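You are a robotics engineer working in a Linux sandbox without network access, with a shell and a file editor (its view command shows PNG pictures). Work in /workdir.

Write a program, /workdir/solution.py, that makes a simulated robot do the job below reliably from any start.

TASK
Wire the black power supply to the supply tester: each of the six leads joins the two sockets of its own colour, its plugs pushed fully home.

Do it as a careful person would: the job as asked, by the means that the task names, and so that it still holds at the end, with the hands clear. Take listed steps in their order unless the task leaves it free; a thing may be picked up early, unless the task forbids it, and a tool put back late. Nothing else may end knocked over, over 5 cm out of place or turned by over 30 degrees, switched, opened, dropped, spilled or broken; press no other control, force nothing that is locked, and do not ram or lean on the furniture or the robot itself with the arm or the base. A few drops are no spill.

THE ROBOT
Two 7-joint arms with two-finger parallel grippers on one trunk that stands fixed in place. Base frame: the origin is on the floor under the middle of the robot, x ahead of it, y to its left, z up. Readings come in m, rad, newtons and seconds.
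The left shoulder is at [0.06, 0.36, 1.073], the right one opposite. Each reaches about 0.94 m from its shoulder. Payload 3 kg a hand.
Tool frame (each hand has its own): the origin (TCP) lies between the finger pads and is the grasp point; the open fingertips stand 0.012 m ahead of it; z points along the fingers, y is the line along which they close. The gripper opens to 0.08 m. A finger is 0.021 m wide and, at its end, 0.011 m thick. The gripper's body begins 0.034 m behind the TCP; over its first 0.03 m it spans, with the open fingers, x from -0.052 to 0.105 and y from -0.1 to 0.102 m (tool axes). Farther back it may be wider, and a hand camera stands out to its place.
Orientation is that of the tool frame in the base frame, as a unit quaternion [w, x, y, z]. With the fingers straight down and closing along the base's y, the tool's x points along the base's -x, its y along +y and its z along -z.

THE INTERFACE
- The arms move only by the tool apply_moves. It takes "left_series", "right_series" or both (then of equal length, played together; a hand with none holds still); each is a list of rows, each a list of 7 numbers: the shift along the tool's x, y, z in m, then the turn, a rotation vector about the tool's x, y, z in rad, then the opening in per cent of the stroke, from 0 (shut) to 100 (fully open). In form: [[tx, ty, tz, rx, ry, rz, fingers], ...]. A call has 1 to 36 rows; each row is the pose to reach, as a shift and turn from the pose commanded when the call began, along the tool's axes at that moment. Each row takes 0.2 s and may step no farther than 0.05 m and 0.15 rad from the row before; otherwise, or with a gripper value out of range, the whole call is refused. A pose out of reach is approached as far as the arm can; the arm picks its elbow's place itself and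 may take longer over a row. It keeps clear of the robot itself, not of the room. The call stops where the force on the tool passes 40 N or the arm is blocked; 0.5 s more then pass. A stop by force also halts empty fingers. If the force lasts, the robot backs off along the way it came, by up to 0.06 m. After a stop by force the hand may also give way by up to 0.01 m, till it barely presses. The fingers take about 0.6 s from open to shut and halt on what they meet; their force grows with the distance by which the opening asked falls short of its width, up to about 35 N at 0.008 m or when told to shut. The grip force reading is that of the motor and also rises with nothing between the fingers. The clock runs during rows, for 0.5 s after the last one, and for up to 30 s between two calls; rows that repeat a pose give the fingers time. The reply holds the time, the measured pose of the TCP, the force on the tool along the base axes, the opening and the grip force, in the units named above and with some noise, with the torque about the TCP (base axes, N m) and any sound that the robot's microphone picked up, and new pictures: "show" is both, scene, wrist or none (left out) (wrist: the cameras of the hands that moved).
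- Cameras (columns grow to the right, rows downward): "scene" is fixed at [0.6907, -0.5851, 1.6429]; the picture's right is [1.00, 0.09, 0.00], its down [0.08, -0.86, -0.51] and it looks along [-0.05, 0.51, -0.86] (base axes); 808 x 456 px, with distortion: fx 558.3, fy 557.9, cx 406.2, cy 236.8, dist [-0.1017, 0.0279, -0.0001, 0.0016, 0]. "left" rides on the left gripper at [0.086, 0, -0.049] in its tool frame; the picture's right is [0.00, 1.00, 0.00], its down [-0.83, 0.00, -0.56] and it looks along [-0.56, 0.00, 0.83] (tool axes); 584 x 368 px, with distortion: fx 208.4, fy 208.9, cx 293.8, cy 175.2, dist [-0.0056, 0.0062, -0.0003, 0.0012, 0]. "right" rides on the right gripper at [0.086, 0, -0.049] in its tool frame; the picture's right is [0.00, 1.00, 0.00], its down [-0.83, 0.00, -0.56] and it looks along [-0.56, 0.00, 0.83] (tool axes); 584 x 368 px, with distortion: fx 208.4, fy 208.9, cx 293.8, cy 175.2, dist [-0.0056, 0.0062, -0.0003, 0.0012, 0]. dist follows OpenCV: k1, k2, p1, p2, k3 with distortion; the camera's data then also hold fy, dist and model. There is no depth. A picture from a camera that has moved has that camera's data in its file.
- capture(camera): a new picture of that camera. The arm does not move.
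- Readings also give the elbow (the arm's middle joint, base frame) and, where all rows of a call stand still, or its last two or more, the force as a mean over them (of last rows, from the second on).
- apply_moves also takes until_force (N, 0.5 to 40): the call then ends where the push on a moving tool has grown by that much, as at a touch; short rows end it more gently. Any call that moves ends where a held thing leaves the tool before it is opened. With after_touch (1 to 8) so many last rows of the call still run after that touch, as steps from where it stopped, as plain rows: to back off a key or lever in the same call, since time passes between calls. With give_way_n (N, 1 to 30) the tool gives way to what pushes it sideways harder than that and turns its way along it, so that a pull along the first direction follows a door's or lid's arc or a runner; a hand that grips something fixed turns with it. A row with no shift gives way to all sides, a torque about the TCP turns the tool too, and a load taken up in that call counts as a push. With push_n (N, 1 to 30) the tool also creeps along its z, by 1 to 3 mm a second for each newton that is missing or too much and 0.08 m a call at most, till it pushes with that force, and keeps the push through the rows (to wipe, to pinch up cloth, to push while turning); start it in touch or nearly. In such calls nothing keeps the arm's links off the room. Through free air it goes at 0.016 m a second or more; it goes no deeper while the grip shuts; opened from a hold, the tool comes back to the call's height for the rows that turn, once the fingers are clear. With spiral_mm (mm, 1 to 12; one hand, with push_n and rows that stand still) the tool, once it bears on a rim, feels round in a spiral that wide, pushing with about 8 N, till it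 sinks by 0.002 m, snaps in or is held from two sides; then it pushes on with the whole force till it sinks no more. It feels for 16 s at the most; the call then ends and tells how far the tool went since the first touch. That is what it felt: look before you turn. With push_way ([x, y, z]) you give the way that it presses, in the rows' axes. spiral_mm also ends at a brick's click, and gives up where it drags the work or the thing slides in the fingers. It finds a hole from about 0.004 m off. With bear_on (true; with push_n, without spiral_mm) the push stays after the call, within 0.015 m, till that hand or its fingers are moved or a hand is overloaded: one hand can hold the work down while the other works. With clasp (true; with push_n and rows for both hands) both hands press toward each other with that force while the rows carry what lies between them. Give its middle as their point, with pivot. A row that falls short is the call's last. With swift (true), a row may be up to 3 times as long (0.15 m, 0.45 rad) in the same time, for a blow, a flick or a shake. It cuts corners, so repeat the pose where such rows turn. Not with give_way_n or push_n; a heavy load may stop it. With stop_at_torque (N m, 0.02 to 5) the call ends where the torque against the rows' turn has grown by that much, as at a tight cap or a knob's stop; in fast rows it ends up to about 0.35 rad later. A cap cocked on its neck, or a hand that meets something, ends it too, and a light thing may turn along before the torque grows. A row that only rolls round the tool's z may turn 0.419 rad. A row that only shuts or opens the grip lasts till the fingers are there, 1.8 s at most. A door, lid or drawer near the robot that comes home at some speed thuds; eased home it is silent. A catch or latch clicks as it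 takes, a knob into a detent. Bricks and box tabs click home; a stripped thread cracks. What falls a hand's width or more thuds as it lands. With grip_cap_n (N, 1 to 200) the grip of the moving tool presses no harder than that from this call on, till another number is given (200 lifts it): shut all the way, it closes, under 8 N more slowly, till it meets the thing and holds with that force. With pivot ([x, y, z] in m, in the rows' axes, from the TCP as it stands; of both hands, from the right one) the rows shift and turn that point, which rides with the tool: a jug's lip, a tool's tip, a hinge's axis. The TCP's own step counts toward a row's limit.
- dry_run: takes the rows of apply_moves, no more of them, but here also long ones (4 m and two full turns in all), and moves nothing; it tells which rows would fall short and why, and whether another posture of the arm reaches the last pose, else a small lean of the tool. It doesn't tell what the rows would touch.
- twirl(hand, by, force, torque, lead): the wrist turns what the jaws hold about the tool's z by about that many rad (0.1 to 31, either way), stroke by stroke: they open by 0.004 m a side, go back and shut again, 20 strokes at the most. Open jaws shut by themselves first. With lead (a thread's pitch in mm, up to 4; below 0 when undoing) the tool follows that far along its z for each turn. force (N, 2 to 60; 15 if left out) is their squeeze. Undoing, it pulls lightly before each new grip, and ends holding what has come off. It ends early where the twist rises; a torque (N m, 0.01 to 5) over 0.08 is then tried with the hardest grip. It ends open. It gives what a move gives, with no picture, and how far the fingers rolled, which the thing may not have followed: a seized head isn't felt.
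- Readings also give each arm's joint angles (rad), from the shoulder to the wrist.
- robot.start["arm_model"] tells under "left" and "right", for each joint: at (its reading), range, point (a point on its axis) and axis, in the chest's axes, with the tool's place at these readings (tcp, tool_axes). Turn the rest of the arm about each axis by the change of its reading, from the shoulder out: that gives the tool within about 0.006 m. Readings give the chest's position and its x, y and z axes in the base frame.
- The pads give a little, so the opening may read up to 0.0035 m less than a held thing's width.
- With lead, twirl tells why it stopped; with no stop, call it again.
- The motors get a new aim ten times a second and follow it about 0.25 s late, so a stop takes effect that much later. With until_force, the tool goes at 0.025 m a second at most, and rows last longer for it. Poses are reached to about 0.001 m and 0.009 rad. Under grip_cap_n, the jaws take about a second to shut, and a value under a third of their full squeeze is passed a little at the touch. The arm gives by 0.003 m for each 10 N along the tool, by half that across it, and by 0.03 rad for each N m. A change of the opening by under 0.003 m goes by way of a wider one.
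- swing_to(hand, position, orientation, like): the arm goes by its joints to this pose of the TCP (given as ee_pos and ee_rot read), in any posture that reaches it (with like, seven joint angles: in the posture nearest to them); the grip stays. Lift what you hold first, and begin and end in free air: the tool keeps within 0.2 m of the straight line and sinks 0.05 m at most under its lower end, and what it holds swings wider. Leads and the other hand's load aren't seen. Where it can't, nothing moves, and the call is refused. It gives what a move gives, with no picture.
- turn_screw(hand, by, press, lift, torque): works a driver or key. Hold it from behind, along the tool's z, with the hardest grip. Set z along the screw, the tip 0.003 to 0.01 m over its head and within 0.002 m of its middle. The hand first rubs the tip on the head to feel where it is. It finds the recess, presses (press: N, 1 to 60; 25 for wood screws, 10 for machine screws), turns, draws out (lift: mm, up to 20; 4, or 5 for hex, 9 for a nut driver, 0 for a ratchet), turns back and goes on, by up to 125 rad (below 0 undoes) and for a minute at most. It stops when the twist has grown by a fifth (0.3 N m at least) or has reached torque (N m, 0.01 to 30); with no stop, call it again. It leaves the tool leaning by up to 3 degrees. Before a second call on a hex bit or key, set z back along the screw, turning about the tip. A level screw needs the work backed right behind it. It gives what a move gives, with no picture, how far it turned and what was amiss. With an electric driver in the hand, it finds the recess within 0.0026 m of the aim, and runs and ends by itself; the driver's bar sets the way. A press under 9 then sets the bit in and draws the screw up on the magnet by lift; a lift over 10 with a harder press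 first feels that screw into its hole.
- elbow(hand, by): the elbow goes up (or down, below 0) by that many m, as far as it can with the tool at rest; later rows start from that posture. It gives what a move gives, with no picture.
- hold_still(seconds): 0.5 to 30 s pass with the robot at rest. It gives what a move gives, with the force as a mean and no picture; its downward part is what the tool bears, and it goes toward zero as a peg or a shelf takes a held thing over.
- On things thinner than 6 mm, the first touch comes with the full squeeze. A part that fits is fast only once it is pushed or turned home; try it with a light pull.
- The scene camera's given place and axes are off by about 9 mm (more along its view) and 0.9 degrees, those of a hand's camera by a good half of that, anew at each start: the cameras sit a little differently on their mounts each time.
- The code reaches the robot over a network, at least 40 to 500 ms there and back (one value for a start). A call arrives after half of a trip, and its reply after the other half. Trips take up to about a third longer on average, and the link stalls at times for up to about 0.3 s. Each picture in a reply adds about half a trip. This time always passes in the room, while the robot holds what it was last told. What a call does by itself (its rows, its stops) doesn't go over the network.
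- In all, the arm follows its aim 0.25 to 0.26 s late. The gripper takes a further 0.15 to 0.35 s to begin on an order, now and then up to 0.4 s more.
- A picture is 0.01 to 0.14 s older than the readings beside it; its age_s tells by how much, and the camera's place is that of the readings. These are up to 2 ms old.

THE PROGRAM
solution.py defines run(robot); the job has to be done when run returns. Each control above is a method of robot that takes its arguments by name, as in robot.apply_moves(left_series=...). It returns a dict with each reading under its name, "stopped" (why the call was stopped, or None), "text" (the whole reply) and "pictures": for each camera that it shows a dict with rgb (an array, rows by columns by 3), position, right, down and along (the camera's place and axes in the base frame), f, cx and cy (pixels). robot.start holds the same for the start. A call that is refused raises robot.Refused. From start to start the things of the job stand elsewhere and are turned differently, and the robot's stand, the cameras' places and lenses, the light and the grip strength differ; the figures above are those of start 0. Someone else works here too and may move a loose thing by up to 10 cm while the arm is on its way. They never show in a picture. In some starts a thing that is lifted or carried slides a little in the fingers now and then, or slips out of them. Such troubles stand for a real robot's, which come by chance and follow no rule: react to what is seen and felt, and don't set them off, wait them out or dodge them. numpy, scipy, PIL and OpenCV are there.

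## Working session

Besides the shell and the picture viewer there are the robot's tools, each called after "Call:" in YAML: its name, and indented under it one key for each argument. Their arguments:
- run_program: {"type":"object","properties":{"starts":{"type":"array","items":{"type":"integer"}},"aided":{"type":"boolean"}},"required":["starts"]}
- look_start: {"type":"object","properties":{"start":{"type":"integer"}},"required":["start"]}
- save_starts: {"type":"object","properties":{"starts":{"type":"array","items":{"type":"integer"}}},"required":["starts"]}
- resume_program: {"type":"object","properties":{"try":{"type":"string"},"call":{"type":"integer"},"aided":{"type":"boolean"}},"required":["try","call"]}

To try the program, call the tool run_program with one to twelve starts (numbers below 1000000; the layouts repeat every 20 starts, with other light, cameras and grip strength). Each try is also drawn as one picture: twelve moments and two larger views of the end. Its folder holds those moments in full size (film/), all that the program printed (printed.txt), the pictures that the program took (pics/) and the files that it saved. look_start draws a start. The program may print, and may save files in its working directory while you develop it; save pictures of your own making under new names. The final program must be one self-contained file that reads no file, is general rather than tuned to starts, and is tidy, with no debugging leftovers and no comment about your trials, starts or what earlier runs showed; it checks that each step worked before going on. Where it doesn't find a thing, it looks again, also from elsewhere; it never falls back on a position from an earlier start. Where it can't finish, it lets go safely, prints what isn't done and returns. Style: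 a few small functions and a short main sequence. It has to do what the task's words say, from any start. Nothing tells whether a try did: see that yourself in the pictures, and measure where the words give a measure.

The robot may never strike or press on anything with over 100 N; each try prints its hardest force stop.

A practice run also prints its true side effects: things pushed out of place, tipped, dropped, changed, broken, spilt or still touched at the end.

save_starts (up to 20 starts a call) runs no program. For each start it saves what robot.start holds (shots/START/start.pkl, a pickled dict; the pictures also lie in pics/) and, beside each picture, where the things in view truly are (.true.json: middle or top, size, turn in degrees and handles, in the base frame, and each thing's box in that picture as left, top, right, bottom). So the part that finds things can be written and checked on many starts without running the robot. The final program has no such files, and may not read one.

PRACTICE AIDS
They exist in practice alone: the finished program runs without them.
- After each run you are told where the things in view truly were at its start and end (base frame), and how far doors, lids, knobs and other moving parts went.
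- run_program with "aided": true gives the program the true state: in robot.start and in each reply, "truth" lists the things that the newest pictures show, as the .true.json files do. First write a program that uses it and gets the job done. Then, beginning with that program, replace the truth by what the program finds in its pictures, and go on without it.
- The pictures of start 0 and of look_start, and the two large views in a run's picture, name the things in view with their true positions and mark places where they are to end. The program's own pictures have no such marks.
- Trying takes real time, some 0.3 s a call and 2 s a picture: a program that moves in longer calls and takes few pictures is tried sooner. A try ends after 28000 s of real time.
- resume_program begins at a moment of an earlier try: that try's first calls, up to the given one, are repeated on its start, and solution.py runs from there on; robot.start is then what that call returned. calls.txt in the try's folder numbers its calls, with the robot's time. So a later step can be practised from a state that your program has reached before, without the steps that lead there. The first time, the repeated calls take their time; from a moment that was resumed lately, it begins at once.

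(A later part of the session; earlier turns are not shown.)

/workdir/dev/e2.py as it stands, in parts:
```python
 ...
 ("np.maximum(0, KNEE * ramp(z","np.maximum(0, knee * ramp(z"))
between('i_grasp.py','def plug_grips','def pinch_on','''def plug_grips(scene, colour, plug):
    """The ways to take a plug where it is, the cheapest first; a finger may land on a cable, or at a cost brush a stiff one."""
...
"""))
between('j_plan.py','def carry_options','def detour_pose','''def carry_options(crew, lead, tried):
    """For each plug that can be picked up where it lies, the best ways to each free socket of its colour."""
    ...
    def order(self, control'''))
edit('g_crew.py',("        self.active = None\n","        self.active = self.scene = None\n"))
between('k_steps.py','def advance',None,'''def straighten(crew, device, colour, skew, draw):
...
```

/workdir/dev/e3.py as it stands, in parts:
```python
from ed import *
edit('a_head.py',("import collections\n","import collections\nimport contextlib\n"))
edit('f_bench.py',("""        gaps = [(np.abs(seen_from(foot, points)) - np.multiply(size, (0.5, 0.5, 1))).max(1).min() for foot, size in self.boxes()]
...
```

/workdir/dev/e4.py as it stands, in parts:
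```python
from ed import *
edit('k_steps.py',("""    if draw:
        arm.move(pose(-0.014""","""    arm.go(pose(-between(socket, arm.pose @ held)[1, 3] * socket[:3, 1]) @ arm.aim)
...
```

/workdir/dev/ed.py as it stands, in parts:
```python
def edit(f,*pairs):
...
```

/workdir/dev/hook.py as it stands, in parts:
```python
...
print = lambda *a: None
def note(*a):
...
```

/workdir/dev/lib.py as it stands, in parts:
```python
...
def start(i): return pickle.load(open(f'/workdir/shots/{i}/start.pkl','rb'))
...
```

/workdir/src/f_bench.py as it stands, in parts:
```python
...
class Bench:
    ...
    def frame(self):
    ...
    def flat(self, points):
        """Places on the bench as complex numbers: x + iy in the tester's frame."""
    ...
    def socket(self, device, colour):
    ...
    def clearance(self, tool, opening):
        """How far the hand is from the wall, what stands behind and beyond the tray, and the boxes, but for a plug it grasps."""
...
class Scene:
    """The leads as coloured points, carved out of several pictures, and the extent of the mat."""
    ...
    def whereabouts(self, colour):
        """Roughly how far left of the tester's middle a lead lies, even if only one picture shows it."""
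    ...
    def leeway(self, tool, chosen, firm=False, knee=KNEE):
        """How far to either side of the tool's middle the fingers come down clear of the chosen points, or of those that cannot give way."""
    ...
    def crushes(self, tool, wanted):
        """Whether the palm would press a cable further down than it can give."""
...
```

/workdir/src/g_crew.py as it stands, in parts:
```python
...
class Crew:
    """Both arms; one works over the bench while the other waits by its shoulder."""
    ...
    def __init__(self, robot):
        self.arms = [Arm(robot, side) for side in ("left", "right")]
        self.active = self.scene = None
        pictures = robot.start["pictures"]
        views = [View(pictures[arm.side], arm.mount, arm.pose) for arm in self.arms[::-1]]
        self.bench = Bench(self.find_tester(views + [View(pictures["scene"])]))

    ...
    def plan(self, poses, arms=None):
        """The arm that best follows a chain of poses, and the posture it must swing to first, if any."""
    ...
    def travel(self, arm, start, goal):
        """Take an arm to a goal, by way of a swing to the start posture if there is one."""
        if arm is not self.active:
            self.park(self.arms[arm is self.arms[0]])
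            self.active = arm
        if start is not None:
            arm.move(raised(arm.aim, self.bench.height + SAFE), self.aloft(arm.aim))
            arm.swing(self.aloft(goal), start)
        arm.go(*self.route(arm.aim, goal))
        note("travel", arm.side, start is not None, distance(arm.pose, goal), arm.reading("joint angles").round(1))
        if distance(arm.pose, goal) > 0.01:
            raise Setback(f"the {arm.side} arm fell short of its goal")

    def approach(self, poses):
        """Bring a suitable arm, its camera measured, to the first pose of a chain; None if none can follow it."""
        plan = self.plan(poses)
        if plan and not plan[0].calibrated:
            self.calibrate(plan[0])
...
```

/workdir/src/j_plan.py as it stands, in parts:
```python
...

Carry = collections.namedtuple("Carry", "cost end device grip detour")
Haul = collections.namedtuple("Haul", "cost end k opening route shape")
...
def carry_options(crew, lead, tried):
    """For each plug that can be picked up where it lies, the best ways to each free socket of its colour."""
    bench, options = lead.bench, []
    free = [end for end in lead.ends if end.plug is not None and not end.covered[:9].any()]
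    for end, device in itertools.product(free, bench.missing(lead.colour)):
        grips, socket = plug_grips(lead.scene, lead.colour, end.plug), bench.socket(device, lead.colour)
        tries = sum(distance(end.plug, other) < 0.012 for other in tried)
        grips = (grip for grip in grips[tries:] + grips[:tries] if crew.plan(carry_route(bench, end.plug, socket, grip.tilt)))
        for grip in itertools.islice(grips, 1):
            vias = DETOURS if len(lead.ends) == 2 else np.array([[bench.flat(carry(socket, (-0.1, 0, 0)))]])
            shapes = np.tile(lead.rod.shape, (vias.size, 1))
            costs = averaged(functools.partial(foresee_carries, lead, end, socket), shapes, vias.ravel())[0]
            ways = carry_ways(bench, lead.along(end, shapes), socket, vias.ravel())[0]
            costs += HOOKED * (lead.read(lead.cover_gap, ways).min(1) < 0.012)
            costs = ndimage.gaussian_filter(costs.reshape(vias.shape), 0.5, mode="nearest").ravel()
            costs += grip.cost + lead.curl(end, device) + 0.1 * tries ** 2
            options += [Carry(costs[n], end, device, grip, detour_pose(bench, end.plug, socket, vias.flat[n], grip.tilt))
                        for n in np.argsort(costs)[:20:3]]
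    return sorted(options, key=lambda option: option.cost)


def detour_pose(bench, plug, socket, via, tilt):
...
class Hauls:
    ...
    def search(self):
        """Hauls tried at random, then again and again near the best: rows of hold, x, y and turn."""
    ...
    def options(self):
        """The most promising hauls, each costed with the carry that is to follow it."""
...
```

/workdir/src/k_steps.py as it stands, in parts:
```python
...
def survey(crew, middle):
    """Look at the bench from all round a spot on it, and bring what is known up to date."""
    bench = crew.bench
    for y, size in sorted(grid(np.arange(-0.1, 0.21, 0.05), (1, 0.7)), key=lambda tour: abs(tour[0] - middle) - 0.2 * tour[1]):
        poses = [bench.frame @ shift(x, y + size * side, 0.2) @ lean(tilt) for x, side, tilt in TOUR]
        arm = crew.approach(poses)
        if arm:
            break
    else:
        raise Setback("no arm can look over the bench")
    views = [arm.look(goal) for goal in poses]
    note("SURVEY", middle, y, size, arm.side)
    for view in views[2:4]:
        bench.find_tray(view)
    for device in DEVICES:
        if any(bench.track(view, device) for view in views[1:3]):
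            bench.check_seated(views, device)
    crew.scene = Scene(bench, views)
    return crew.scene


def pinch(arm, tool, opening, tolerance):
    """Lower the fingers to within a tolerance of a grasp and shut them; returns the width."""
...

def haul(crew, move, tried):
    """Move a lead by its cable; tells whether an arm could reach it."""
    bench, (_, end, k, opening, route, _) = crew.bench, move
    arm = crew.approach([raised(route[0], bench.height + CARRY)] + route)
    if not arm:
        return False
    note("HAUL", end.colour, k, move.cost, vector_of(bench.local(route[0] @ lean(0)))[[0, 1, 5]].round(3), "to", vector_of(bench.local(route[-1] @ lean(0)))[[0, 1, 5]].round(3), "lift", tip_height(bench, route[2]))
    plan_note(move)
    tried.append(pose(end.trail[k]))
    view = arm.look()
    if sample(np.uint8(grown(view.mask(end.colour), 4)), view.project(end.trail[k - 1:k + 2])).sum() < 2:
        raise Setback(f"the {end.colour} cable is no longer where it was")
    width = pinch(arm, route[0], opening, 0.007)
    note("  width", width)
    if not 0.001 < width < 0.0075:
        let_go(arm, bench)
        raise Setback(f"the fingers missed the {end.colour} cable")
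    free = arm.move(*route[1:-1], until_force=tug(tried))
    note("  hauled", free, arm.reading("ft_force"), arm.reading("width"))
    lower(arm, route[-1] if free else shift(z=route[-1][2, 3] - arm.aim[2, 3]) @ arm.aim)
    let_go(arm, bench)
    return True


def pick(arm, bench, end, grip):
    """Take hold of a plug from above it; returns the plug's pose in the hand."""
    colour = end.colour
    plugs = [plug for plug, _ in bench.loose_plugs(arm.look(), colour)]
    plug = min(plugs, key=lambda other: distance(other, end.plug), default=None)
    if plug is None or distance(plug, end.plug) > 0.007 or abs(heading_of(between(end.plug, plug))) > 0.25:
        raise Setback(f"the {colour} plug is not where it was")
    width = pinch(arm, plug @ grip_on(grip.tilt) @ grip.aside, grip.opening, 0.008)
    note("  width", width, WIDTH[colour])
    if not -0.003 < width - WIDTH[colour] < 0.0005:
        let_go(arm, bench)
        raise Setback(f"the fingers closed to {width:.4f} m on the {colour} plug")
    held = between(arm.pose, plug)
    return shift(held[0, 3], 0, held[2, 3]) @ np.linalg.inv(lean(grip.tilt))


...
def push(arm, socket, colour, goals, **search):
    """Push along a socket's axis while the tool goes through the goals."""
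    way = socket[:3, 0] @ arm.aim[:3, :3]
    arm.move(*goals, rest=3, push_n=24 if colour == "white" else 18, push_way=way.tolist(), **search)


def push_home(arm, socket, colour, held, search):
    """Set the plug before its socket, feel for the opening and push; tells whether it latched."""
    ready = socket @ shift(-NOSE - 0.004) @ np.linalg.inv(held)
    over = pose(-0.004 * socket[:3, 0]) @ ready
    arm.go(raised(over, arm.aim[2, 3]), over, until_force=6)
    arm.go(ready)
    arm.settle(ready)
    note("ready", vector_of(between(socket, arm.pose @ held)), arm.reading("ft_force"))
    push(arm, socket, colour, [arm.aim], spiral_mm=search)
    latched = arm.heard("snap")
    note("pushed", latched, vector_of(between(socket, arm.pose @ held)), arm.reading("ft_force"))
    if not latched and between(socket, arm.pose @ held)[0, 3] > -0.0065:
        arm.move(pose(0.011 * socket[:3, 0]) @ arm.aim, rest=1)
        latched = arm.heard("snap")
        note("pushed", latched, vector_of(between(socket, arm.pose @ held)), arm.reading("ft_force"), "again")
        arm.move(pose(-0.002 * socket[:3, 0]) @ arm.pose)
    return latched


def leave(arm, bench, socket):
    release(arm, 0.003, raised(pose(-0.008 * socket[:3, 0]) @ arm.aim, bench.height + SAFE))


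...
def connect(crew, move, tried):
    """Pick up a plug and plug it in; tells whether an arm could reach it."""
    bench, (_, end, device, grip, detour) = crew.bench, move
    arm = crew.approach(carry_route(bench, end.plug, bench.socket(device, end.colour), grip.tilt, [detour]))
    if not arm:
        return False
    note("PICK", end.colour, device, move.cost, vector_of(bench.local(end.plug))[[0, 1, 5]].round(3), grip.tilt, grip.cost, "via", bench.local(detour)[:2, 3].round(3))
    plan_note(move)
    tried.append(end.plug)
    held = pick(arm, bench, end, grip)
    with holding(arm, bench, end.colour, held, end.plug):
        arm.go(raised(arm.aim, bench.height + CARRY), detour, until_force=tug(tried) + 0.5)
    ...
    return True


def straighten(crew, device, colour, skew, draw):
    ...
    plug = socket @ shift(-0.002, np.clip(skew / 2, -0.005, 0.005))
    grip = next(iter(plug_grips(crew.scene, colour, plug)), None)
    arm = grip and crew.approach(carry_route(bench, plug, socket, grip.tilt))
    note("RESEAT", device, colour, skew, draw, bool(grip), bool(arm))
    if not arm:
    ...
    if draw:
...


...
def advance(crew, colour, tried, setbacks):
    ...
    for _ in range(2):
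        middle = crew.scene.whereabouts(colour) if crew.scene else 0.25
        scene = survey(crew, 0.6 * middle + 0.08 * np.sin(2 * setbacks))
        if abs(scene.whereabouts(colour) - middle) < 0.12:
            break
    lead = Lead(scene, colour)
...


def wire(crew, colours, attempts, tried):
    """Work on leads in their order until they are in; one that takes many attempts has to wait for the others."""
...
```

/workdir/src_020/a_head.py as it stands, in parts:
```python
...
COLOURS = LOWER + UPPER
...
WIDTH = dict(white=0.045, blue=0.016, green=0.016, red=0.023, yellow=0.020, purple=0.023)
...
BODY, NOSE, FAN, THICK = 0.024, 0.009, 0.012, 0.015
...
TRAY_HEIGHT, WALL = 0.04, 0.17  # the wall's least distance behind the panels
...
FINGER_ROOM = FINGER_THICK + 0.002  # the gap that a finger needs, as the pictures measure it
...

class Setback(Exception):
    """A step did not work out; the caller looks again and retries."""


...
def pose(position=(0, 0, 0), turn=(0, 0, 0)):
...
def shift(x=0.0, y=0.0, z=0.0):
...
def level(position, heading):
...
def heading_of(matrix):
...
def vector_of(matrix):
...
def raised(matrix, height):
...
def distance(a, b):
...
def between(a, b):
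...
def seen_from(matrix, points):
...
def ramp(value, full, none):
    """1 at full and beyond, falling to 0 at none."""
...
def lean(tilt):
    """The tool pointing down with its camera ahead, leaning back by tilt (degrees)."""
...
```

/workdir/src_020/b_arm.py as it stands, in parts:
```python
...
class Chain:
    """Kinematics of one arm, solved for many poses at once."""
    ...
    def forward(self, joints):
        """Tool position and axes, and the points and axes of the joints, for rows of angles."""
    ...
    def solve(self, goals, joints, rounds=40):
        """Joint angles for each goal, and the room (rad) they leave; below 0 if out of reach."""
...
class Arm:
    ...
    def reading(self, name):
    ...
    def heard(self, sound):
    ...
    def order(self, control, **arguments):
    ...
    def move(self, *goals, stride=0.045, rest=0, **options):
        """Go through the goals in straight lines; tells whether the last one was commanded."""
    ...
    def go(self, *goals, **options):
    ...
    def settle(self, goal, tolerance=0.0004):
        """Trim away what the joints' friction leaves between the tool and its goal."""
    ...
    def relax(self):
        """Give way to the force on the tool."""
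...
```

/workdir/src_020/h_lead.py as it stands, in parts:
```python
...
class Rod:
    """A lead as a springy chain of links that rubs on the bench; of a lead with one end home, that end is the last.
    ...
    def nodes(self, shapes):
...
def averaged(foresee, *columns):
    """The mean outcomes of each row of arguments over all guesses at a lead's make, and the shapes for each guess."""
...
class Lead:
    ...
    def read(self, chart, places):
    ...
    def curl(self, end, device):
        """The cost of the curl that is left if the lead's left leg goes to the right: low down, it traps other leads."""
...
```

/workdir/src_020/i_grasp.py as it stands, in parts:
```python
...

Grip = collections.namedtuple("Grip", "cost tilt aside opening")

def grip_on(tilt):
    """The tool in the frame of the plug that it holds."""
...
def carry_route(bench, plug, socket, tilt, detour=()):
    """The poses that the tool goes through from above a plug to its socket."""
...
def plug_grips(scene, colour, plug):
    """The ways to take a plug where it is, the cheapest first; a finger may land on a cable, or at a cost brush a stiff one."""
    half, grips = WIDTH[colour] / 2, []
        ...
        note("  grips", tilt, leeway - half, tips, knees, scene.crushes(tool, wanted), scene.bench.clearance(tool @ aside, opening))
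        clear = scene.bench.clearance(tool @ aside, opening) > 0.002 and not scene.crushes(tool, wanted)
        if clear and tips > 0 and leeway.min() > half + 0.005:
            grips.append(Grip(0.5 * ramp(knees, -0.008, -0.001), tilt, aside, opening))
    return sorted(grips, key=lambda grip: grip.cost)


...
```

```bash
cd /workdir/runs; grep -c "fingers closed" 01[1-9]*/notes.txt 02*/notes.txt | grep -v ":0"; grep -h "fingers closed" 01[1-9]*/notes.txt | cut -c1-90; cd ../dev; cat > st.py <<'E'
# compact story from notes
import sys,re
for run in sys.argv[1:]:
    out=[]
    for l in open(f'/workdir/runs/{run}/notes.txt'):
        w=l.split()
        if len(w)<4: continue
        if w[3]=='SCENE': out.append('.')
        elif w[3]=='HAUL': out.append('H%s%s(%.1f) '%(w[4][0],w[5],float(w[6])))
        elif w[3]=='PICK': out.append('P%s%s%s '%(w[4][0],w[5][0],'(%.1f)'%float(w[6]) if float(w[6])>.25 else ''))
        elif w[3]=='SETBACK': out.append('<%s> '%('nogood' if 'no good' in l else ' '.join(w[5:11])[:28]))
        elif w[3]=='pushed' and w[4]=='False': out.append('x ')
        elif w[3]=='rocked': out.append('rock%s '%w[4][0])
        elif w[3]=='hauled' and w[4]=='False': out.append('! ')
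        elif w[3]=='RESEAT' and w[4] in('supply','tester'): out.append('R%s%s%s '%(w[5][0],w[4][0],'' if w[-1]=='True' else '-'))
        elif w[3] in('GONE','CRASH','TOPPLE'): out.append(w[3]+' ')
        elif w[3]=='DONE': out.append('DONE%s %ss'%(w[4],w[1]))
        elif 'thud' in l or ' pop ' in l: out.append('*%s* '%w[4])
    print(run[9:],''.join(out))
E
python3 st.py 021_start{21,22,23,27,28,29,31,38,56}; python3 t30.py 021_start{21,22,23,27,28,29,31,38,56} | sed 's/ t0|/|/g; s/ t-\?1|/|/g'
```

```text
011_start16/notes.txt:2
011_start3/notes.txt:2
017_start19/notes.txt:2
019_start6/notes.txt:5
021_start59/notes.txt:7
[532 1074 v130] SETBACK the fingers closed to 0.0198 m on the green plug
[555 1114 v136] SETBACK the fingers closed to 0.0200 m on the green plug
[706 1440 v171] SETBACK the fingers closed to 0.0255 m on the red plug
[729 1482 v177] SETBACK the fingers closed to 0.0257 m on the red plug
[289 613 v70] SETBACK the fingers closed to 0.0198 m on the green plug
[322 666 v76] SETBACK the fingers closed to 0.0194 m on the green plug
[178 426 v45] SETBACK the fingers closed to 0.0194 m on the blue plug 
[203 468 v51] SETBACK the fingers closed to 0.0193 m on the blue plug 
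[234 531 v57] SETBACK the fingers closed to 0.0194 m on the blue plug 
[263 589 v63] SETBACK the fingers closed to 0.0196 m on the blue plug 
[314 676 v75] SETBACK the fingers closed to 0.0190 m on the blue plug 
21 .Pwt(0.3) ..Pws .Hb17(0.5) .Pbs ..Pbt .Hg25(0.5) <fingers missed the green cab> .Hg21(0.5) ..Hg19(0.3) ..Pgs ..Pgt ...Hy21(0.4) ..Pyt ..Pys .Hp23(0.3) ..Pps ..Ppt .Hr23(0.5) ..Hr12(0.3) .Prs ..Prt ..DONE12 2039s
22 .Pwt(0.3) ..Pws .Pbs ..Pbt .Hg13(0.7) .Pgs(0.3) ..Pgt .Rbs- .Rbt .Rgt <right arm was stopped: stopp> .Rgt *pop* .Rwt- .Hy19(0.5) .Pyt .Pys .Hp27(0.3) ..Pps ..Ppt .Hr21(0.4) ..Hr19(0.3) .Hr13(0.4) .Hr23(0.4) .Prs(0.3) ..Prt ..Rgt *pop* .Rwt- DONE12 2072s
23 .Pwt ..Pws .Hb25(0.6) .Pbs(0.3) ..Pbt .Hg13(0.3) .Pgs ..Pgt ...Hy21(0.3) .Pyt ..Pys .Hp7(0.8) .Hp15(0.3) ..Hp9(0.3) .Pps ..Ppt .Hr17(0.5) ..Hr21(0.3) .Hr8(0.4) .Prt .Prs ..Rbt- DONE12 2021s
27 .Pwt ..Pws .Hb11(0.5) .Pbs ..Pbt .Hg9(0.4) .Pgt .Pgs ...Hy25(0.2) <fingers missed the yellow ca> .Hy21(0.3) .Pyt ..Pys .Hp21(0.3) .Hp25(0.2) .Pps ..Ppt .Hr21(0.3) ..Hr21(0.3) .Hr15(0.3) .Prs ..Prt ..DONE12 2022s
28 .Pwt(0.3) ..Pws .<nogood> .Hb19(0.9) .Pbs(0.4) ..Pbt .Hg12(0.6) <fingers missed the green cab> .Hg7(0.6) .Pgs(0.3) ..Pgt ...Hy9(0.2) .Pyt .Pys .Hp21(0.3) ..Hp13(0.2) .Hp8(0.2) .Ppt .Pps .Hr21(0.4) ..Hr7(0.5) .Prt .Hr11(0.3) .Prs ..DONE12 2221s
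29 .Pwt ..Pws .Hb17(0.5) .Pbs ..Pbt .Pgt .Pgs ...Hy11(0.4) .Pyt ..Pys .Hp11(0.3) .Ppt .Pps .Hr19(0.3) ..Hr17(0.4) ..Hr29(0.3) .Prs ..Prt ..DONE12 1635s
31 .Pwt(0.3) ..Pws .Hb10(0.5) .Pbs(0.5) ..Pbt .Hg12(0.3) .Pgt .Pgs <green plug is not where it> .Pgs <green plug is not where it> .Hg12(0.2) .Pgs ...Hy13(0.3) .Pyt ..Pys .Hp19(0.5) .Hp12(0.3) .Pps ..Ppt .Hr21(0.5) ..Hr11(0.3) .Prs ..Prt ..DONE12 2264s
38 .Pwt(0.3) ..Pws .Hb9(0.3) .Pbs(0.5) ..Pbt .Hg27(0.5) ..Hg25(0.2) ..Pgs ..Pgt ...Hy19(0.5) ..Pyt ..Pys .Hp23(0.9) ..Hp13(0.2) .Ppt .Pps .Hr21(0.4) ..Prt .Prs ..Rbt- Rgt .DONE12 1886s
56 .Pwt(0.3) ..Pws x x <left arm was stopped: stoppe> .Pws .Pbs(0.4) ..Pbt <left arm was stopped: stoppe> .Pbt .Hg9(0.6) .Pgs(0.3) ..Hg21(0.4) .Hg13(0.3) .Pgt ..Rbt ..Hy17(0.6) .Hy10(0.3) .Hy12(0.2) <fingers missed the yellow ca> .Hy17(0.3) .Pyt(0.3) .Pys(0.3) .Hp25(0.6) ! .Hp12(0.3) .Hp19(0.3) .Hp17(0.3) ! .Hp8(0.3) ! .Hp27(0.3) <fingers missed the purple ca> .Hp21(0.4) .Ppt .Pps .<nogood> .Hr25(1.0) ..Hr27(0.3) .Prt .Prs .Rys ..DONE12 2541s
21 sb 1.1 y1| sp 1.1 y1| sr 0.3 y2| sw 0.3 y2| sy 1.0 y1| tb 0.8 y-2| tp 0.5 y-1| tr 0.7 y-0| tw 0.9 y-0| ty 0.7 y-1|
22 sb -0.6 y5| sp -0.6 y1| sr -0.6 y1| sw -0.6 y1| sy -0.6 y1| tb -1.7 y-0| tp -1.9 y-0| tr -2.5 y-1| tw -3.1 y-3 t3| ty -1.8 y-1|
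23 sb -0.4 y1| sp 0.6 y0| sr 0.3 y0 t2| sw -0.7 y0| sy -0.7 y1| tb -0.2 y-4| tp 0.3 y-0| tr 0.5 y-0| tw 0.4 y-0 t2| ty 0.5 y-0|
27 sb -0.2 y1| sp 0.0 y1| sr -0.3 y0| sw -0.6 y1| sy -0.6 y1| tb 0.6 y-2| tp 2.0 y-1| tr 1.3 y-0| tw -0.4 y-0 t2| ty 1.3 y-0|
28 sb -0.0 y2| sp 0.1 y1 t2| sr -0.0 y1| sw -1.6 y3| sy -0.1 y1| tb -0.2 y-1| tp -1.1 y-1| tr -0.7 y-0| tw 0.1 y-0 t3| ty -0.5 y-1|
29 sb -0.0 y1| sp 0.2 y0| sr -0.8 y1| sw -0.3 y1| sy -1.0 y1| tb 0.3 y-3| tp 1.4 y-1| tr 0.9 y0| tw 0.3 y0 t2| ty 0.6 y-1|
31 sb -3.0 y6| sp -2.5 y5| sr -2.2 y1| sw -1.9 y1| sy -1.9 y1| tb -1.6 y-2| tp -2.7 y-3 t2| tr -1.8 y-1 t2| tw -2.7 y-2 t3| ty -2.1 y-2|
38 sb 0.1 y3| sp 0.3 y0| sr 0.1 y0| sw -0.2 y1| sy -0.2 y1| tb 0.1 y-4| tp 0.9 y-1| tr 0.8 y0| tw -0.4 y-2 t3| ty 0.1 y-1|
56 sb -0.4 y1| sp -0.3 y0| sr -0.5 y0| sw -1.7 y3| sy -0.7 y0| tb -0.7 y-4| tp -0.5 y-1| tr -0.1 y-1 t2| tw -0.6 y0 t3| ty -0.3 y0|
```

```bash
cd /workdir/dev; cat > t51.py <<'E'
import re,glob,collections
C=collections.Counter()
for f in sorted(glob.glob('/workdir/runs/021*/notes.txt')):
    txt=open(f).read()
    for blk in txt.split(' SCENE ')[1:]:
        k=blk.split()[0]; m=re.search(r'\] (HAUL|PICK) (\w+)',blk); 
        if 'ENDS' not in blk: continue
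        G=re.findall(r'grips (\d+) \[\s*(\S+)\s+(\S+)\s*\] (\S+) (\S+) (\w+) (\S+)',blk)
        kinds=set()
        for t,a,b,tips,knees,cr,cl in G:
            a,b,tips,cl=map(float,(a,b,tips,cl))
            why=('c' if cr=='True' else '')+('w' if cl<=.002 else '')+('t' if tips<=0 else '')+('n' if min(a,b)<=.005 else '')
            if why=='n' and max(a,b)>.025: why='N'
            kinds.add(why or 'ok')
        act=m[1] if m else 'none'
        if act!='PICK':
            best='ok' if 'ok' in kinds else 'N' if 'N' in kinds else 'n' if 'n' in kinds else 'c' if 'c' in kinds else 'other' if kinds else 'covered/unseen'
            C[best]+=1
            if best in 'Nnc': print(f.split('/')[3][9:],k,act,m and m[2],best,end='; ')
print(C)
E
python3 t51.py; python3 st.py 021_start56 >/dev/null; ./s 021_start56 150 | sed -n 2,10p; awk '/SCENE 2 /,/SCENE 3 /' ../runs/021_start56/notes.txt | grep "hold\|ready\|pushed\|apply\|track\|pinch\|width" | cut -c1-150
```

```text
45 14 HAUL yellow N; 45 24 HAUL purple N; 53 1 HAUL white N; 53 2 HAUL white N; 53 5 HAUL white c; 53 7 HAUL white c; 53 12 HAUL blue N; 56 12 HAUL green N; Counter({'other': 56, 'covered/unseen': 49, 'ok': 38, 'N': 6, 'c': 2})
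s0 v12] PICK white tester .293 [-.097 .248 -.237] 30 .0 via [-.13 .2 ] OK [ .015 .004 .000
s2 v24] PICK white supply .000 [-.112 .27 .847] 30 .0 via [-.11 .279]
s2 v26] pushed False [-.002 .000 .001
s2 v26] pushed False [-.001 .000 .001
s2 v26] SETBACK stop row 1 (left hand): the force on the tool changed by as much as was asked; the commanded pose now lies on the row's line, as far a
s3 v31] PICK white supply .101 [-.109 .274 .89 ] 35 .0 via [-.126 .274] OK [ .017 .000 .000
s4 v38] PICK blue supply .417 [-.065 .08 .45 ] 30 .0 via [-.19 .12] OK [-.000 -.000 .000
s6 v50] PICK blue tester .000 [-.175 .069 -1.478] 30 .0 via [-.1 .055]
s6 v51] SETBACK stop row 1 (left hand): the arm was blocked (forearm on something outside); the commanded pose is now the measured one
[75 190 v25] pinch 0.053 True [ 0.0004 -0.0002 -0.0005] 0.7571 [-0.6  0.5  1.6]
[76 193 v25]   width 0.0442 0.045
[79 202 v26] hold 0.8293 [-0.4  0.6 -0.1] [  1.1 -10.2   1.6] err [-1.  -0.6  1. ] -2 tilt 89
[79 202 v26] track supply 96 [-0.0004 -0.0001  0.    ]
[84 215 v26] ready [-0.0133  0.0007 -0.0009  0.0019 -0.0041 -0.0002] [ 0.6 -0.4 -0.1]
[85 226 v26]    apply_moves None stopped in row 4 (left hand): it sank and bears again, or is held from two sides; the commanded pose is now th ['the 
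[85 226 v26] pushed False [-0.0024  0.0007  0.001   0.0037  0.0216  0.0808] [ 0.9  1.3 -0.9]
[86 227 v26] pushed False [-0.0018  0.0004  0.0012  0.005   0.035   0.0709] [  1.7 -21.1   0.7] again
[89 232 v26]    apply_moves None stopped in row 1 (left hand): the force on the tool changed by as much as was asked; the commanded pose now li []
[107 266 v31] track supply 90 [-0.0142  0.0029  0.0641]
[107 266 v31] track tester 54 [-0.0001  0.0001  0.0015]
```

```bash
cd /workdir/dev; grep -l "was blocked" ../runs/01[1-9]*/notes.txt ../runs/02*/notes.txt; awk '/SCENE 6 /,/SCENE 8 /' ../runs/021_start56/notes.txt | grep "travel\|PICK\|apply\|pinch\|width\|sight" | cut -c1-170; grep "mount" ../runs/021_start56/notes.txt | cut -c1-250; awk '$1>=166 && $1<=180' ../runs/021_start56/calls.txt | cut -c1-150; ls ../runs/021_start56 | head -20
```

```text
../runs/011_start16/notes.txt
../runs/021_start56/notes.txt
[181 461 v50] travel left False 0.0012 [-0.8  0.6  0.9  2.3 -1.8  0.5 -1.5]
[181 461 v50] PICK blue tester 0.0001 [-0.175  0.069 -1.478] 30 0.0 via [-0.1    0.055]
[184 466 v51]    apply_moves None stopped in row 1 (left hand): the arm was blocked (forearm on something outside); the commanded pose is now th []
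[186 472 v51] travel left False 0.0017 [-0.6 -0.4  0.9  2.7  0.1  0.7 -1.4]
[199 495 v56] travel left True 0.0045 [ 0.   0.4  0.1  2.2 -2.1  0.1 -1. ]
[199 495 v56] PICK blue tester 0.1001 [-0.175  0.069 -1.552] 35 0.0 via [-0.1    0.055]
[206 509 v57] pinch 0.028 True [-0.0001  0.0007  0.0005] 0.756 [-0.3 -0.1 -0.1]
[207 511 v57]   width 0.0147 0.016
[210 522 v58] sight [-1.   1.  -1.5] 0.0147
[215 538 v58]    apply_moves snap stopped in row 4 (left hand): it sank and bears again, or is held from two sides; the commanded pose is now th ['the left tool went sinc
[218 544 v58] travel left False 0.0013 [ 0.   0.3  0.2  2.  -0.4  0.9 -1.1]
[14 26 v7] mount left 5 [ 0.0075  0.0024 -0.0017 -0.0081 -0.0039  0.0048] 0.2246 [array([0.7074, 0.3895, 0.741 , 1.5829]), array([0.461 , 0.4049, 0.741 , 1.5807])]
166 427.1 s apply_moves
167 428.1 s apply_moves
168 430.6 s apply_moves
169 432.5 s apply_moves
170 437.9 s apply_moves
171 439.0 s apply_moves
172 440.1 s apply_moves
173 441.9 s apply_moves
174 443.0 s apply_moves
175 444.9 s apply_moves
176 446.0 s apply_moves
177 447.8 s apply_moves
178 448.9 s apply_moves
179 450.7 s apply_moves
180 451.9 s apply_moves
calls.txt
film
film.png
log00.pkl
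log01.pkl
log02.pkl
log03.pkl
log04.pkl
notes.txt
pics
printed.txt
scenes.pkl
solution.py
```

```bash
cd /workdir/dev; grep -B3 "was blocked" ../runs/011_start16/notes.txt | cut -c1-150; cat > t52.py <<'E'
from lib import *
import re
for run in ('021_start56','021_start53','011_start16','021_start45','021_start21'):
    SS=pickle.load(open(f'/workdir/runs/{run}/scenes.pkl','rb')); F=SS[0]['panels']['tester']; st=start(int(run.split('start')[1])%20)
    ch={s:Chain(st,s) for s in ('left','right')}; R=[]
    for l in open(f'/workdir/runs/{run}/notes.txt'):
        m=re.search(r'^\[(\d+).*travel (\w+) (\w+) \S+ \[(.*)\]',l)
        if m:
            j=np.array(m[4].split(),float)[None]; c=ch[m[2]]; tip,tool,pts,_=c.forward(j)
            G=np.eye(4); G[:3,:3]=tool[0]; G[:3,3]=tip[0]
            j2,room=c.solve(G[None],j,40); p2=c.forward(j2)[2]
            R.append((seen_from(F,pts[0,3:5])[:,0].max(),seen_from(F,p2[0,3:5])[:,0].max(),int(m[1]),m[2],j[0].tolist(),j2[0].round(1).tolist(),seen_from(F,pts[0,3:6])[:,0].round(2).tolist()))
    print(run,'shoulder x',seen_from(F,ch['left'].points[0])[0].round(2))
    for r in sorted(R)[::-1][:5]: print('  %.3f %.3f'%r[:2],*r[2:])
E
python3 t52.py
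```

```text
[824 1698 v204]   grips supply 35 [0.0485 0.0031] False True -0.0041
[824 1698 v204]   grips supply 40 [0.0485 0.0031] False True -0.0046
[824 1698 v204]   plan 0.1725 11
[825 1708 v204]    apply_moves None stopped in row 11 (left hand): the arm was blocked (forearm on something outside); the commanded pose is now t []
[825 1708 v204] SETBACK the left arm was stopped: stopped in row 11 (left hand): the arm was blocked (forearm on something outside); the commanded pos
021_start56 shoulder x -0.02
  0.106 0.022 464 left [-0.9, 0.7, 1.2, 2.0, -1.0, 1.2, -0.8] [-0.5, 0.4, 0.7, 2.0, -0.7, 1.0, -1.0] [0.11, -0.08, -0.08]
  0.091 0.024 585 left [-0.8, 0.7, 1.1, 2.2, -0.9, 0.8, -1.2] [-0.5, 0.5, 0.8, 2.2, -0.6, 0.6, -1.4] [0.09, -0.12, -0.12]
  0.090 0.023 181 left [-0.8, 0.6, 0.9, 2.3, -1.8, 0.5, -1.5] [-0.4, 0.4, 0.5, 2.3, -1.7, 0.3, -1.4] [0.09, -0.05, -0.05]
  0.088 0.029 740 left [-0.6, 1.2, 1.1, 1.5, -1.2, 1.0, -2.5] [-0.4, 0.9, 0.7, 1.5, -0.7, 0.8, -2.7] [0.09, -0.1, -0.1]
  0.080 0.019 689 left [-0.6, 0.9, 0.9, 1.7, -0.8, 1.2, 0.1] [-0.3, 0.7, 0.5, 1.7, -0.5, 1.1, -0.1] [0.08, -0.08, -0.08]
021_start53 shoulder x -0.0
  0.056 0.009 1107 left [-0.5, 0.7, 0.7, 1.9, -1.4, 0.8, -1.2] [-0.2, 0.6, 0.4, 1.9, -1.2, 0.6, -1.2] [0.06, -0.08, -0.08]
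  0.026 -0.005 446 left [-0.5, 0.4, 0.7, 2.4, -0.9, 0.4, -2.1] [-0.3, 0.3, 0.5, 2.4, -0.7, 0.3, -2.2] [0.03, -0.1, -0.1]
  0.007 0.024 956 left [0.3, -0.5, 0.2, 2.9, -0.2, 0.8, -1.0] [0.4, -0.5, 0.1, 2.9, -0.3, 0.8, -0.9] [0.01, -0.13, -0.13]
  0.001 0.003 46 left [0.4, -0.3, -0.0, 2.7, -0.3, 0.8, -0.9] [0.4, -0.3, -0.0, 2.7, -0.3, 0.8, -0.9] [0.0, -0.14, -0.14]
  -0.002 -0.030 515 left [-0.4, 0.3, 0.7, 2.1, -0.5, 1.0, -0.9] [-0.1, 0.2, 0.4, 2.1, -0.4, 1.0, -1.0] [-0.0, -0.15, -0.15]
011_start16 shoulder x -0.02
  0.076 0.025 497 left [-0.6, 0.8, 0.8, 1.8, -0.8, 0.9, -1.8] [-0.4, 0.7, 0.5, 1.8, -0.5, 0.8, -2.0] [0.08, -0.06, -0.06]
  0.075 0.010 696 left [-0.7, 0.7, 1.0, 2.2, -1.2, 0.7, -2.0] [-0.4, 0.5, 0.7, 2.2, -0.9, 0.5, -2.1] [0.07, -0.13, -0.13]
  0.065 0.015 380 left [-0.6, 0.7, 0.8, 2.0, -0.7, 0.8, -1.9] [-0.4, 0.6, 0.5, 2.0, -0.4, 0.7, -2.1] [0.07, -0.08, -0.08]
  0.065 0.015 404 left [-0.6, 0.7, 0.8, 2.0, -0.7, 0.8, -1.7] [-0.4, 0.6, 0.5, 2.0, -0.4, 0.7, -1.9] [0.07, -0.08, -0.08]
  0.058 0.004 771 left [-0.5, 1.0, 0.9, 1.5, -0.9, 1.1, -1.7] [-0.3, 0.8, 0.5, 1.5, -0.5, 0.9, -1.9] [0.06, -0.1, -0.1]
021_start45 shoulder x -0.15
  -0.066 -0.102 99 left [0.4, 0.9, 0.6, 1.4, -0.8, 1.1, -1.1] [0.6, 0.8, 0.3, 1.4, -0.6, 1.0, -1.2] [-0.07, -0.12, -0.12]
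  -0.090 -0.131 113 left [0.2, 0.4, 0.8, 2.0, -0.7, 1.0, -1.1] [0.5, 0.3, 0.4, 2.0, -0.5, 0.9, -1.2] [-0.09, -0.18, -0.18]
  -0.092 -0.122 88 left [0.3, 0.4, 0.6, 2.0, -0.6, 0.9, -1.2] [0.6, 0.4, 0.3, 2.0, -0.5, 0.9, -1.3] [-0.09, -0.14, -0.14]
  -0.092 -0.122 57 left [0.3, 0.4, 0.6, 2.0, -0.6, 0.9, -1.2] [0.6, 0.4, 0.3, 2.0, -0.5, 0.9, -1.3] [-0.09, -0.14, -0.14]
  -0.098 -0.137 437 left [0.4, 0.6, 0.7, 2.0, -0.6, 0.7, -2.2] [0.6, 0.5, 0.5, 2.0, -0.4, 0.6, -2.3] [-0.1, -0.24, -0.24]
021_start21 shoulder x -0.21
  -0.116 -0.117 26 left [0.4, 0.4, 0.2, 2.2, -1.0, 0.7, -1.0] [0.5, 0.4, 0.1, 2.2, -1.0, 0.7, -1.0] [-0.15, -0.12, -0.12]
  -0.124 -0.136 65 left [0.3, 0.6, 0.4, 1.9, -0.7, 1.2, -0.5] [0.5, 0.6, 0.2, 1.9, -0.6, 1.1, -0.6] [-0.12, -0.13, -0.13]
  -0.136 -0.142 54 left [0.2, 0.4, 0.5, 2.0, -0.6, 0.9, -1.3] [0.4, 0.4, 0.3, 2.0, -0.5, 0.9, -1.4] [-0.14, -0.14, -0.14]
  -0.142 -0.146 43 left [0.3, 0.4, 0.4, 2.0, -0.5, 0.9, -1.3] [0.5, 0.4, 0.2, 2.0, -0.4, 0.9, -1.4] [-0.15, -0.14, -0.14]
  -0.146 -0.147 193 left [0.6, 0.7, 0.1, 1.7, -0.9, 0.4, -1.8] [0.6, 0.7, 0.1, 1.7, -0.9, 0.4, -1.8] [-0.17, -0.15, -0.15]
```

```bash
cd /workdir; cp -r src src_021; cd dev; python3 - <<'E'
from ed import *
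edit('i_grasp.py',
('''Grip = collections.namedtuple("Grip", "cost tilt aside opening")''',
 '''Grip = collections.namedtuple("Grip", "cost tilt aside opening dodge")  # dodge: how far to slide the plug aside first'''),
('''    """The ways to take a plug where it is, the cheapest first; a finger may land on a cable, or at a cost brush a stiff one."""''',
 '''    """The ways to take a plug where it is; a finger may land on a cable, and at a cost the hand may press a stiff one."""'''),
('''        clear = scene.bench.clearance(tool @ aside, opening) > 0.002 and not scene.crushes(tool, wanted)
        if clear and tips > 0 and leeway.min() > half + 0.005:
            grips.append(Grip(0.5 * ramp(knees, -0.008, -0.001), tilt, aside, opening))
    return sorted(grips, key=lambda grip: grip.cost)
''','''        dodge = 0.012 * np.sign(leeway[0] - leeway[1]) * (leeway.min() < half + 0.005)
        roomy = leeway.min() > half + 0.005 or leeway.max() > half + FINGER_ROOM + 0.012
        if roomy and tips > 0 and scene.bench.clearance(tool @ aside, opening) > 0.002:
            cost = 0.5 * ramp(knees, -0.008, -0.001) + 0.15 * bool(dodge) + 1.2 * scene.crushes(tool, wanted)
            grips.append(Grip(cost, tilt, aside, opening, dodge))
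    return grips
'''))
edit('j_plan.py',
('''"cost end device grip detour")''','''"cost end device grip detour shape")'''),
('''        tries = sum(distance(end.plug, other) < 0.012 for other in tried)
        grips = (grip for grip in grips[tries:] + grips[:tries] if crew.plan(carry_route(bench, end.plug, socket, grip.tilt)))
''','''        tries = sum(distance(end.plug, other) < 0.022 for other in tried)
        grips = sorted(grips[tries:] + grips[:tries], key=lambda grip: round(grip.cost, 1))
        grips = (grip for grip in grips if crew.plan(carry_route(bench, end.plug, socket, grip.tilt)))
'''),
('''            costs = averaged(functools.partial(foresee_carries, lead, end, socket), shapes, vias.ravel())[0]
''','''            costs, outcomes = averaged(functools.partial(foresee_carries, lead, end, socket), shapes, vias.ravel())
'''),
('''            costs += grip.cost + lead.curl(end, device) + 0.1 * tries ** 2
            options += [Carry(costs[n], end, device, grip, detour_pose(bench, end.plug, socket, vias.flat[n], grip.tilt))
                        for n in np.argsort(costs)[:20:3]]
''','''            costs += grip.cost * 0.87 ** len(tried) + lead.curl(end, device) + 0.1 * tries ** 2
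            for n in np.argsort(costs)[:20:3]:
                detour = detour_pose(bench, end.plug, socket, vias.flat[n], grip.tilt)
                options.append(Carry(costs[n], end, device, grip, detour, outcomes[n * len(Rod.GUESSES)]))
'''))
edit('g_crew.py',
('''        self.active = self.scene = None
''','''        self.active, self.scene, self.whereabouts = None, None, {}
'''),
('''            raise Setback(f"the {arm.side} arm fell short of its goal")
''','''            raise Setback(f"the {arm.side} arm fell short of its goal")
        if self.bench.flat(arm.reading("elbow")).real > WALL - 0.12:
            note("ELBOW", self.bench.flat(arm.reading("elbow")).real)
            arm.order("elbow", hand=arm.side, by=0.1)
            note("ELBOW then", self.bench.flat(arm.reading("elbow")).real, distance(arm.pose, goal), arm.reading("joint angles").round(1))
'''))
edit('k_steps.py',
('''    crew.scene = Scene(bench, views)
''','''    crew.scene = Scene(bench, views)
    crew.whereabouts = {colour: crew.scene.whereabouts(colour) for colour in COLOURS}
'''),
('''def pick(arm, bench, end, grip):
    """Take hold of a plug from above it; returns the plug's pose in the hand."""''',
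'''def dodge(arm, tool, grip):
    """Take a plug by its upper half, slide it away from a cable beside it and take it lower down; returns the width."""
    width = pinch(arm, shift(z=0.006) @ tool, grip.opening, 0.004)
    arm.go(arm.aim @ shift(y=grip.dodge), until_force=3)
    arm.grip(width + 0.005)
    arm.move(shift(z=-0.006) @ arm.aim, stride=0.003, until_force=5)
    note("DODGE", width, arm.pose[2, 3] - tool[2, 3])
    return arm.grip(0)


def topple(arm, side):
    """Push the top of a plug that stands on edge between the fingers over to one side."""
    note("TOPPLE", side)
    arm.grip(0.03)
    arm.move(shift(z=0.013) @ arm.aim, shift(z=0.016) @ arm.aim @ shift(y=0.028 * side), until_force=4)


def pick(arm, bench, end, grip, tried):
    """Take hold of a plug from above it; returns the plug's pose in the hand."""'''),
('''    width = pinch(arm, plug @ grip_on(grip.tilt) @ grip.aside, grip.opening, 0.008)
    note("  width", width, WIDTH[colour])
    if not -0.003 < width - WIDTH[colour] < 0.0005:
''','''    tool = plug @ grip_on(grip.tilt) @ grip.aside
    width = dodge(arm, tool, grip) if grip.dodge else pinch(arm, tool, grip.opening, 0.008)
    note("  width", width, WIDTH[colour], bench.flat(arm.reading("elbow")).real)
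    if not -0.003 < width - WIDTH[colour] < 0.0005:
        if -0.002 < width - THICK < 0.0005:
            topple(arm, (-1) ** len(tried))
'''),
('''    held = pick(arm, bench, end, grip)
''','''    held = pick(arm, bench, end, grip, tried)
'''),
('''(_, end, device, grip, detour) = crew.bench, move''','''(_, end, device, grip, detour, _) = crew.bench, move'''),
('''    grip = next(iter(plug_grips(crew.scene, colour, plug)), None)
''','''    grips = [grip for grip in plug_grips(crew.scene, colour, plug) if grip.cost < 1 and not grip.dodge]
    grip = min(grips, key=lambda grip: grip.cost, default=None)
'''),
('''        middle = crew.scene.whereabouts(colour) if crew.scene else 0.25
        scene = survey(crew, 0.6 * middle + 0.08 * np.sin(2 * setbacks))
        if abs(scene.whereabouts(colour) - middle) < 0.12:
''','''        middle = crew.whereabouts.get(colour, 0.25)
        scene = survey(crew, 0.6 * middle + 0.08 * np.sin(2 * setbacks))
        if abs(crew.whereabouts[colour] - middle) < 0.12:
'''),
('''(crew, move, tried):
            return
''','''(crew, move, tried):
            crew.whereabouts[colour] = np.median(lead.rod.nodes(move.shape).imag)
            return
'''))
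between('k_steps.py','def push_home(','def leave(','''def rock(arm, socket, colour, held):
    """Push on a plug that has wedged at a slant while the hand rocks about its front; tells whether it latched."""
    for pitch, yaw, rise in ROCKING:
        front = level((arm.pose @ held)[:3, 3], heading_of(socket))
        push(arm, socket, colour, [shift(z=rise) @ front @ pose(turn=(0, -pitch, yaw)) @ between(front, arm.aim)], stride=0.002)
        note("rocked", arm.heard("snap"), (pitch, yaw, rise), vector_of(between(socket, arm.pose @ held)), arm.reading("ft_force") @ socket[:3, :3])
        if arm.heard("snap"):
            arm.relax()
            return True
    return False


def push_home(arm, socket, colour, held, search):
    """Set the plug before its socket, feel for the opening and push; tells whether it latched."""
    ready = socket @ shift(-NOSE - 0.004) @ np.linalg.inv(held)
    over = pose(-0.004 * socket[:3, 0]) @ ready
    arm.go(raised(over, arm.aim[2, 3]), over, until_force=6)
    arm.go(ready)
    arm.settle(ready)
    note("ready", vector_of(between(socket, arm.pose @ held)), arm.reading("ft_force"))
    push(arm, socket, colour, [arm.aim], spiral_mm=search)
    note("pushed", arm.heard("snap"), vector_of(between(socket, arm.pose @ held)), arm.reading("ft_force") @ socket[:3, :3])
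    return arm.heard("snap") or between(socket, arm.pose @ held)[0, 3] > -0.0078 and rock(arm, socket, colour, held)


''')
edit('k_steps.py',('''push_n=24 if colour == "white" else 18''','''push_n=(24 if colour == "white" else 18) + 6 * ("spiral_mm" not in search)'''))
edit('a_head.py',('''

class Setback(''','''ROCKING = ((0, 0, 0), (0.1, 0, 0), (0.12, 0, 0), (-0.2, 0, 0), (-0.04, 0, 0.003), (0, 0, 0.003),
           (0.02, 0.06, -0.005), (0, -0.12, 0), (0, 0.06, 0))  # steps of leaning back, turning and rising


class Setback('''))
E
sed -n '/^def push(/,/^def rock/p' ../src/k_steps.py; grep -n "ROCKING" -B2 -A3 ../src/a_head.py; cat rs
cat > x_rock.py <<'E'

_pick0, _n = pick, [0]
def pick(arm, bench, end, grip, tried):
    _n[0] += 1
    d = (12, -12, 16, 8, -8, 20, -16)[(_n[0] + int(abs(bench.frame[0, 3]) * 1000)) % 7]
    t = int(np.clip(30 + d, 10, 50))
    held = _pick0(arm, bench, end, grip._replace(tilt=t), tried)
    note('DELTA', end.colour, t - 30)
    return shift(*held[:3, 3]) @ np.linalg.inv(lean(30))
def run(robot):
    crew = Crew(robot)
    attempts, tried = collections.Counter(), collections.defaultdict(list)
    global LIMIT_T
    LIMIT_T = 800
    for c in (('white',) if int(abs(crew.bench.frame[0, 3]) * 1000) % 3 == 0 else ()) + ('purple', 'yellow', 'blue'):
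        wire(crew, (c,), attempts, tried)
E
./mk x_rock.py 2>&1; ls x_rock.py
```

```text
def push(arm, socket, colour, goals, **search):
    """Push along a socket's axis while the tool goes through the goals."""
    way = socket[:3, 0] @ arm.aim[:3, :3]
    arm.move(*goals, rest=3, push_n=(24 if colour == "white" else 18) + 6 * ("spiral_mm" not in search), push_way=way.tolist(), **search)


def rock(arm, socket, colour, held):
53-CARRY, SAFE = 0.11, 0.15  # heights of the tool over the bench
54-TOUR = ((-0.13, 0.06, 15), (-0.19, 0.14, 30), (-0.3, 0.03, 30), (-0.22, -0.13, 20), (-0.14, -0.08, 15))  # x, y, tilt
55:ROCKING = ((0, 0, 0), (0.1, 0, 0), (0.12, 0, 0), (-0.2, 0, 0), (-0.04, 0, 0.003), (0, 0, 0.003),
56-           (0.02, 0.06, -0.005), (0, -0.12, 0), (0, 0.06, 0))  # steps of leaning back, turning and rising
57-
58-
#!/usr/bin/env python3
# dev/rs RUN scene [extra.py]: build solution.py that goes on from that scene; prints the call to resume at
import sys,re,pickle,subprocess,numpy as np
run,k=sys.argv[1],int(sys.argv[2]); S=pickle.load(open(f'/workdir/runs/{run}/scenes.pkl','rb'))[k]
mounts=dict(S.get('mounts',{}))
for l in open(f'/workdir/runs/{run}/notes.txt'):
    m=re.search(r'mount (\w+) \d+ \[([^\]]*)\]',l)
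    if m: mounts[m[1]]=[float(x) for x in m[2].split()]
    if f' SCENE {k} ' in l: call=int(l[1:].split()[0]); break
open('/tmp/rs.py','w').write(f'''
def resumed(robot):
    crew=Crew.__new__(Crew); crew.arms=[Arm(robot,s) for s in ('left','right')]
    crew.bench=bench=Bench(None); bench.panels={{k:np.array(v) for k,v in { {k:v.tolist() for k,v in S['panels'].items()} }.items()}}
    bench.filled=set({sorted(S['filled'])}); bench.tray=[(np.array(f),s) for f,s in {[(f.tolist(),tuple(map(float,s))) for f,s in S['tray']]}]
    for a in crew.arms:
        if a.side in {mounts}: a.calibrated=True; a.mount[:]={mounts}[a.side]; note('mount',a.side,0,a.mount)
    crew.active=min(crew.arms,key=lambda a:a.pose[2,3])
    return crew
def run(robot):
    crew=resumed(robot); wire(crew); crew.withdraw(); note('DONE',len(crew.bench.filled))
''')
subprocess.run(['/workdir/dev/mk','/tmp/rs.py']+sys.argv[3:]); print('resume at call',call)
cat: x_rock.py: No such file or directory
x_rock.py
```

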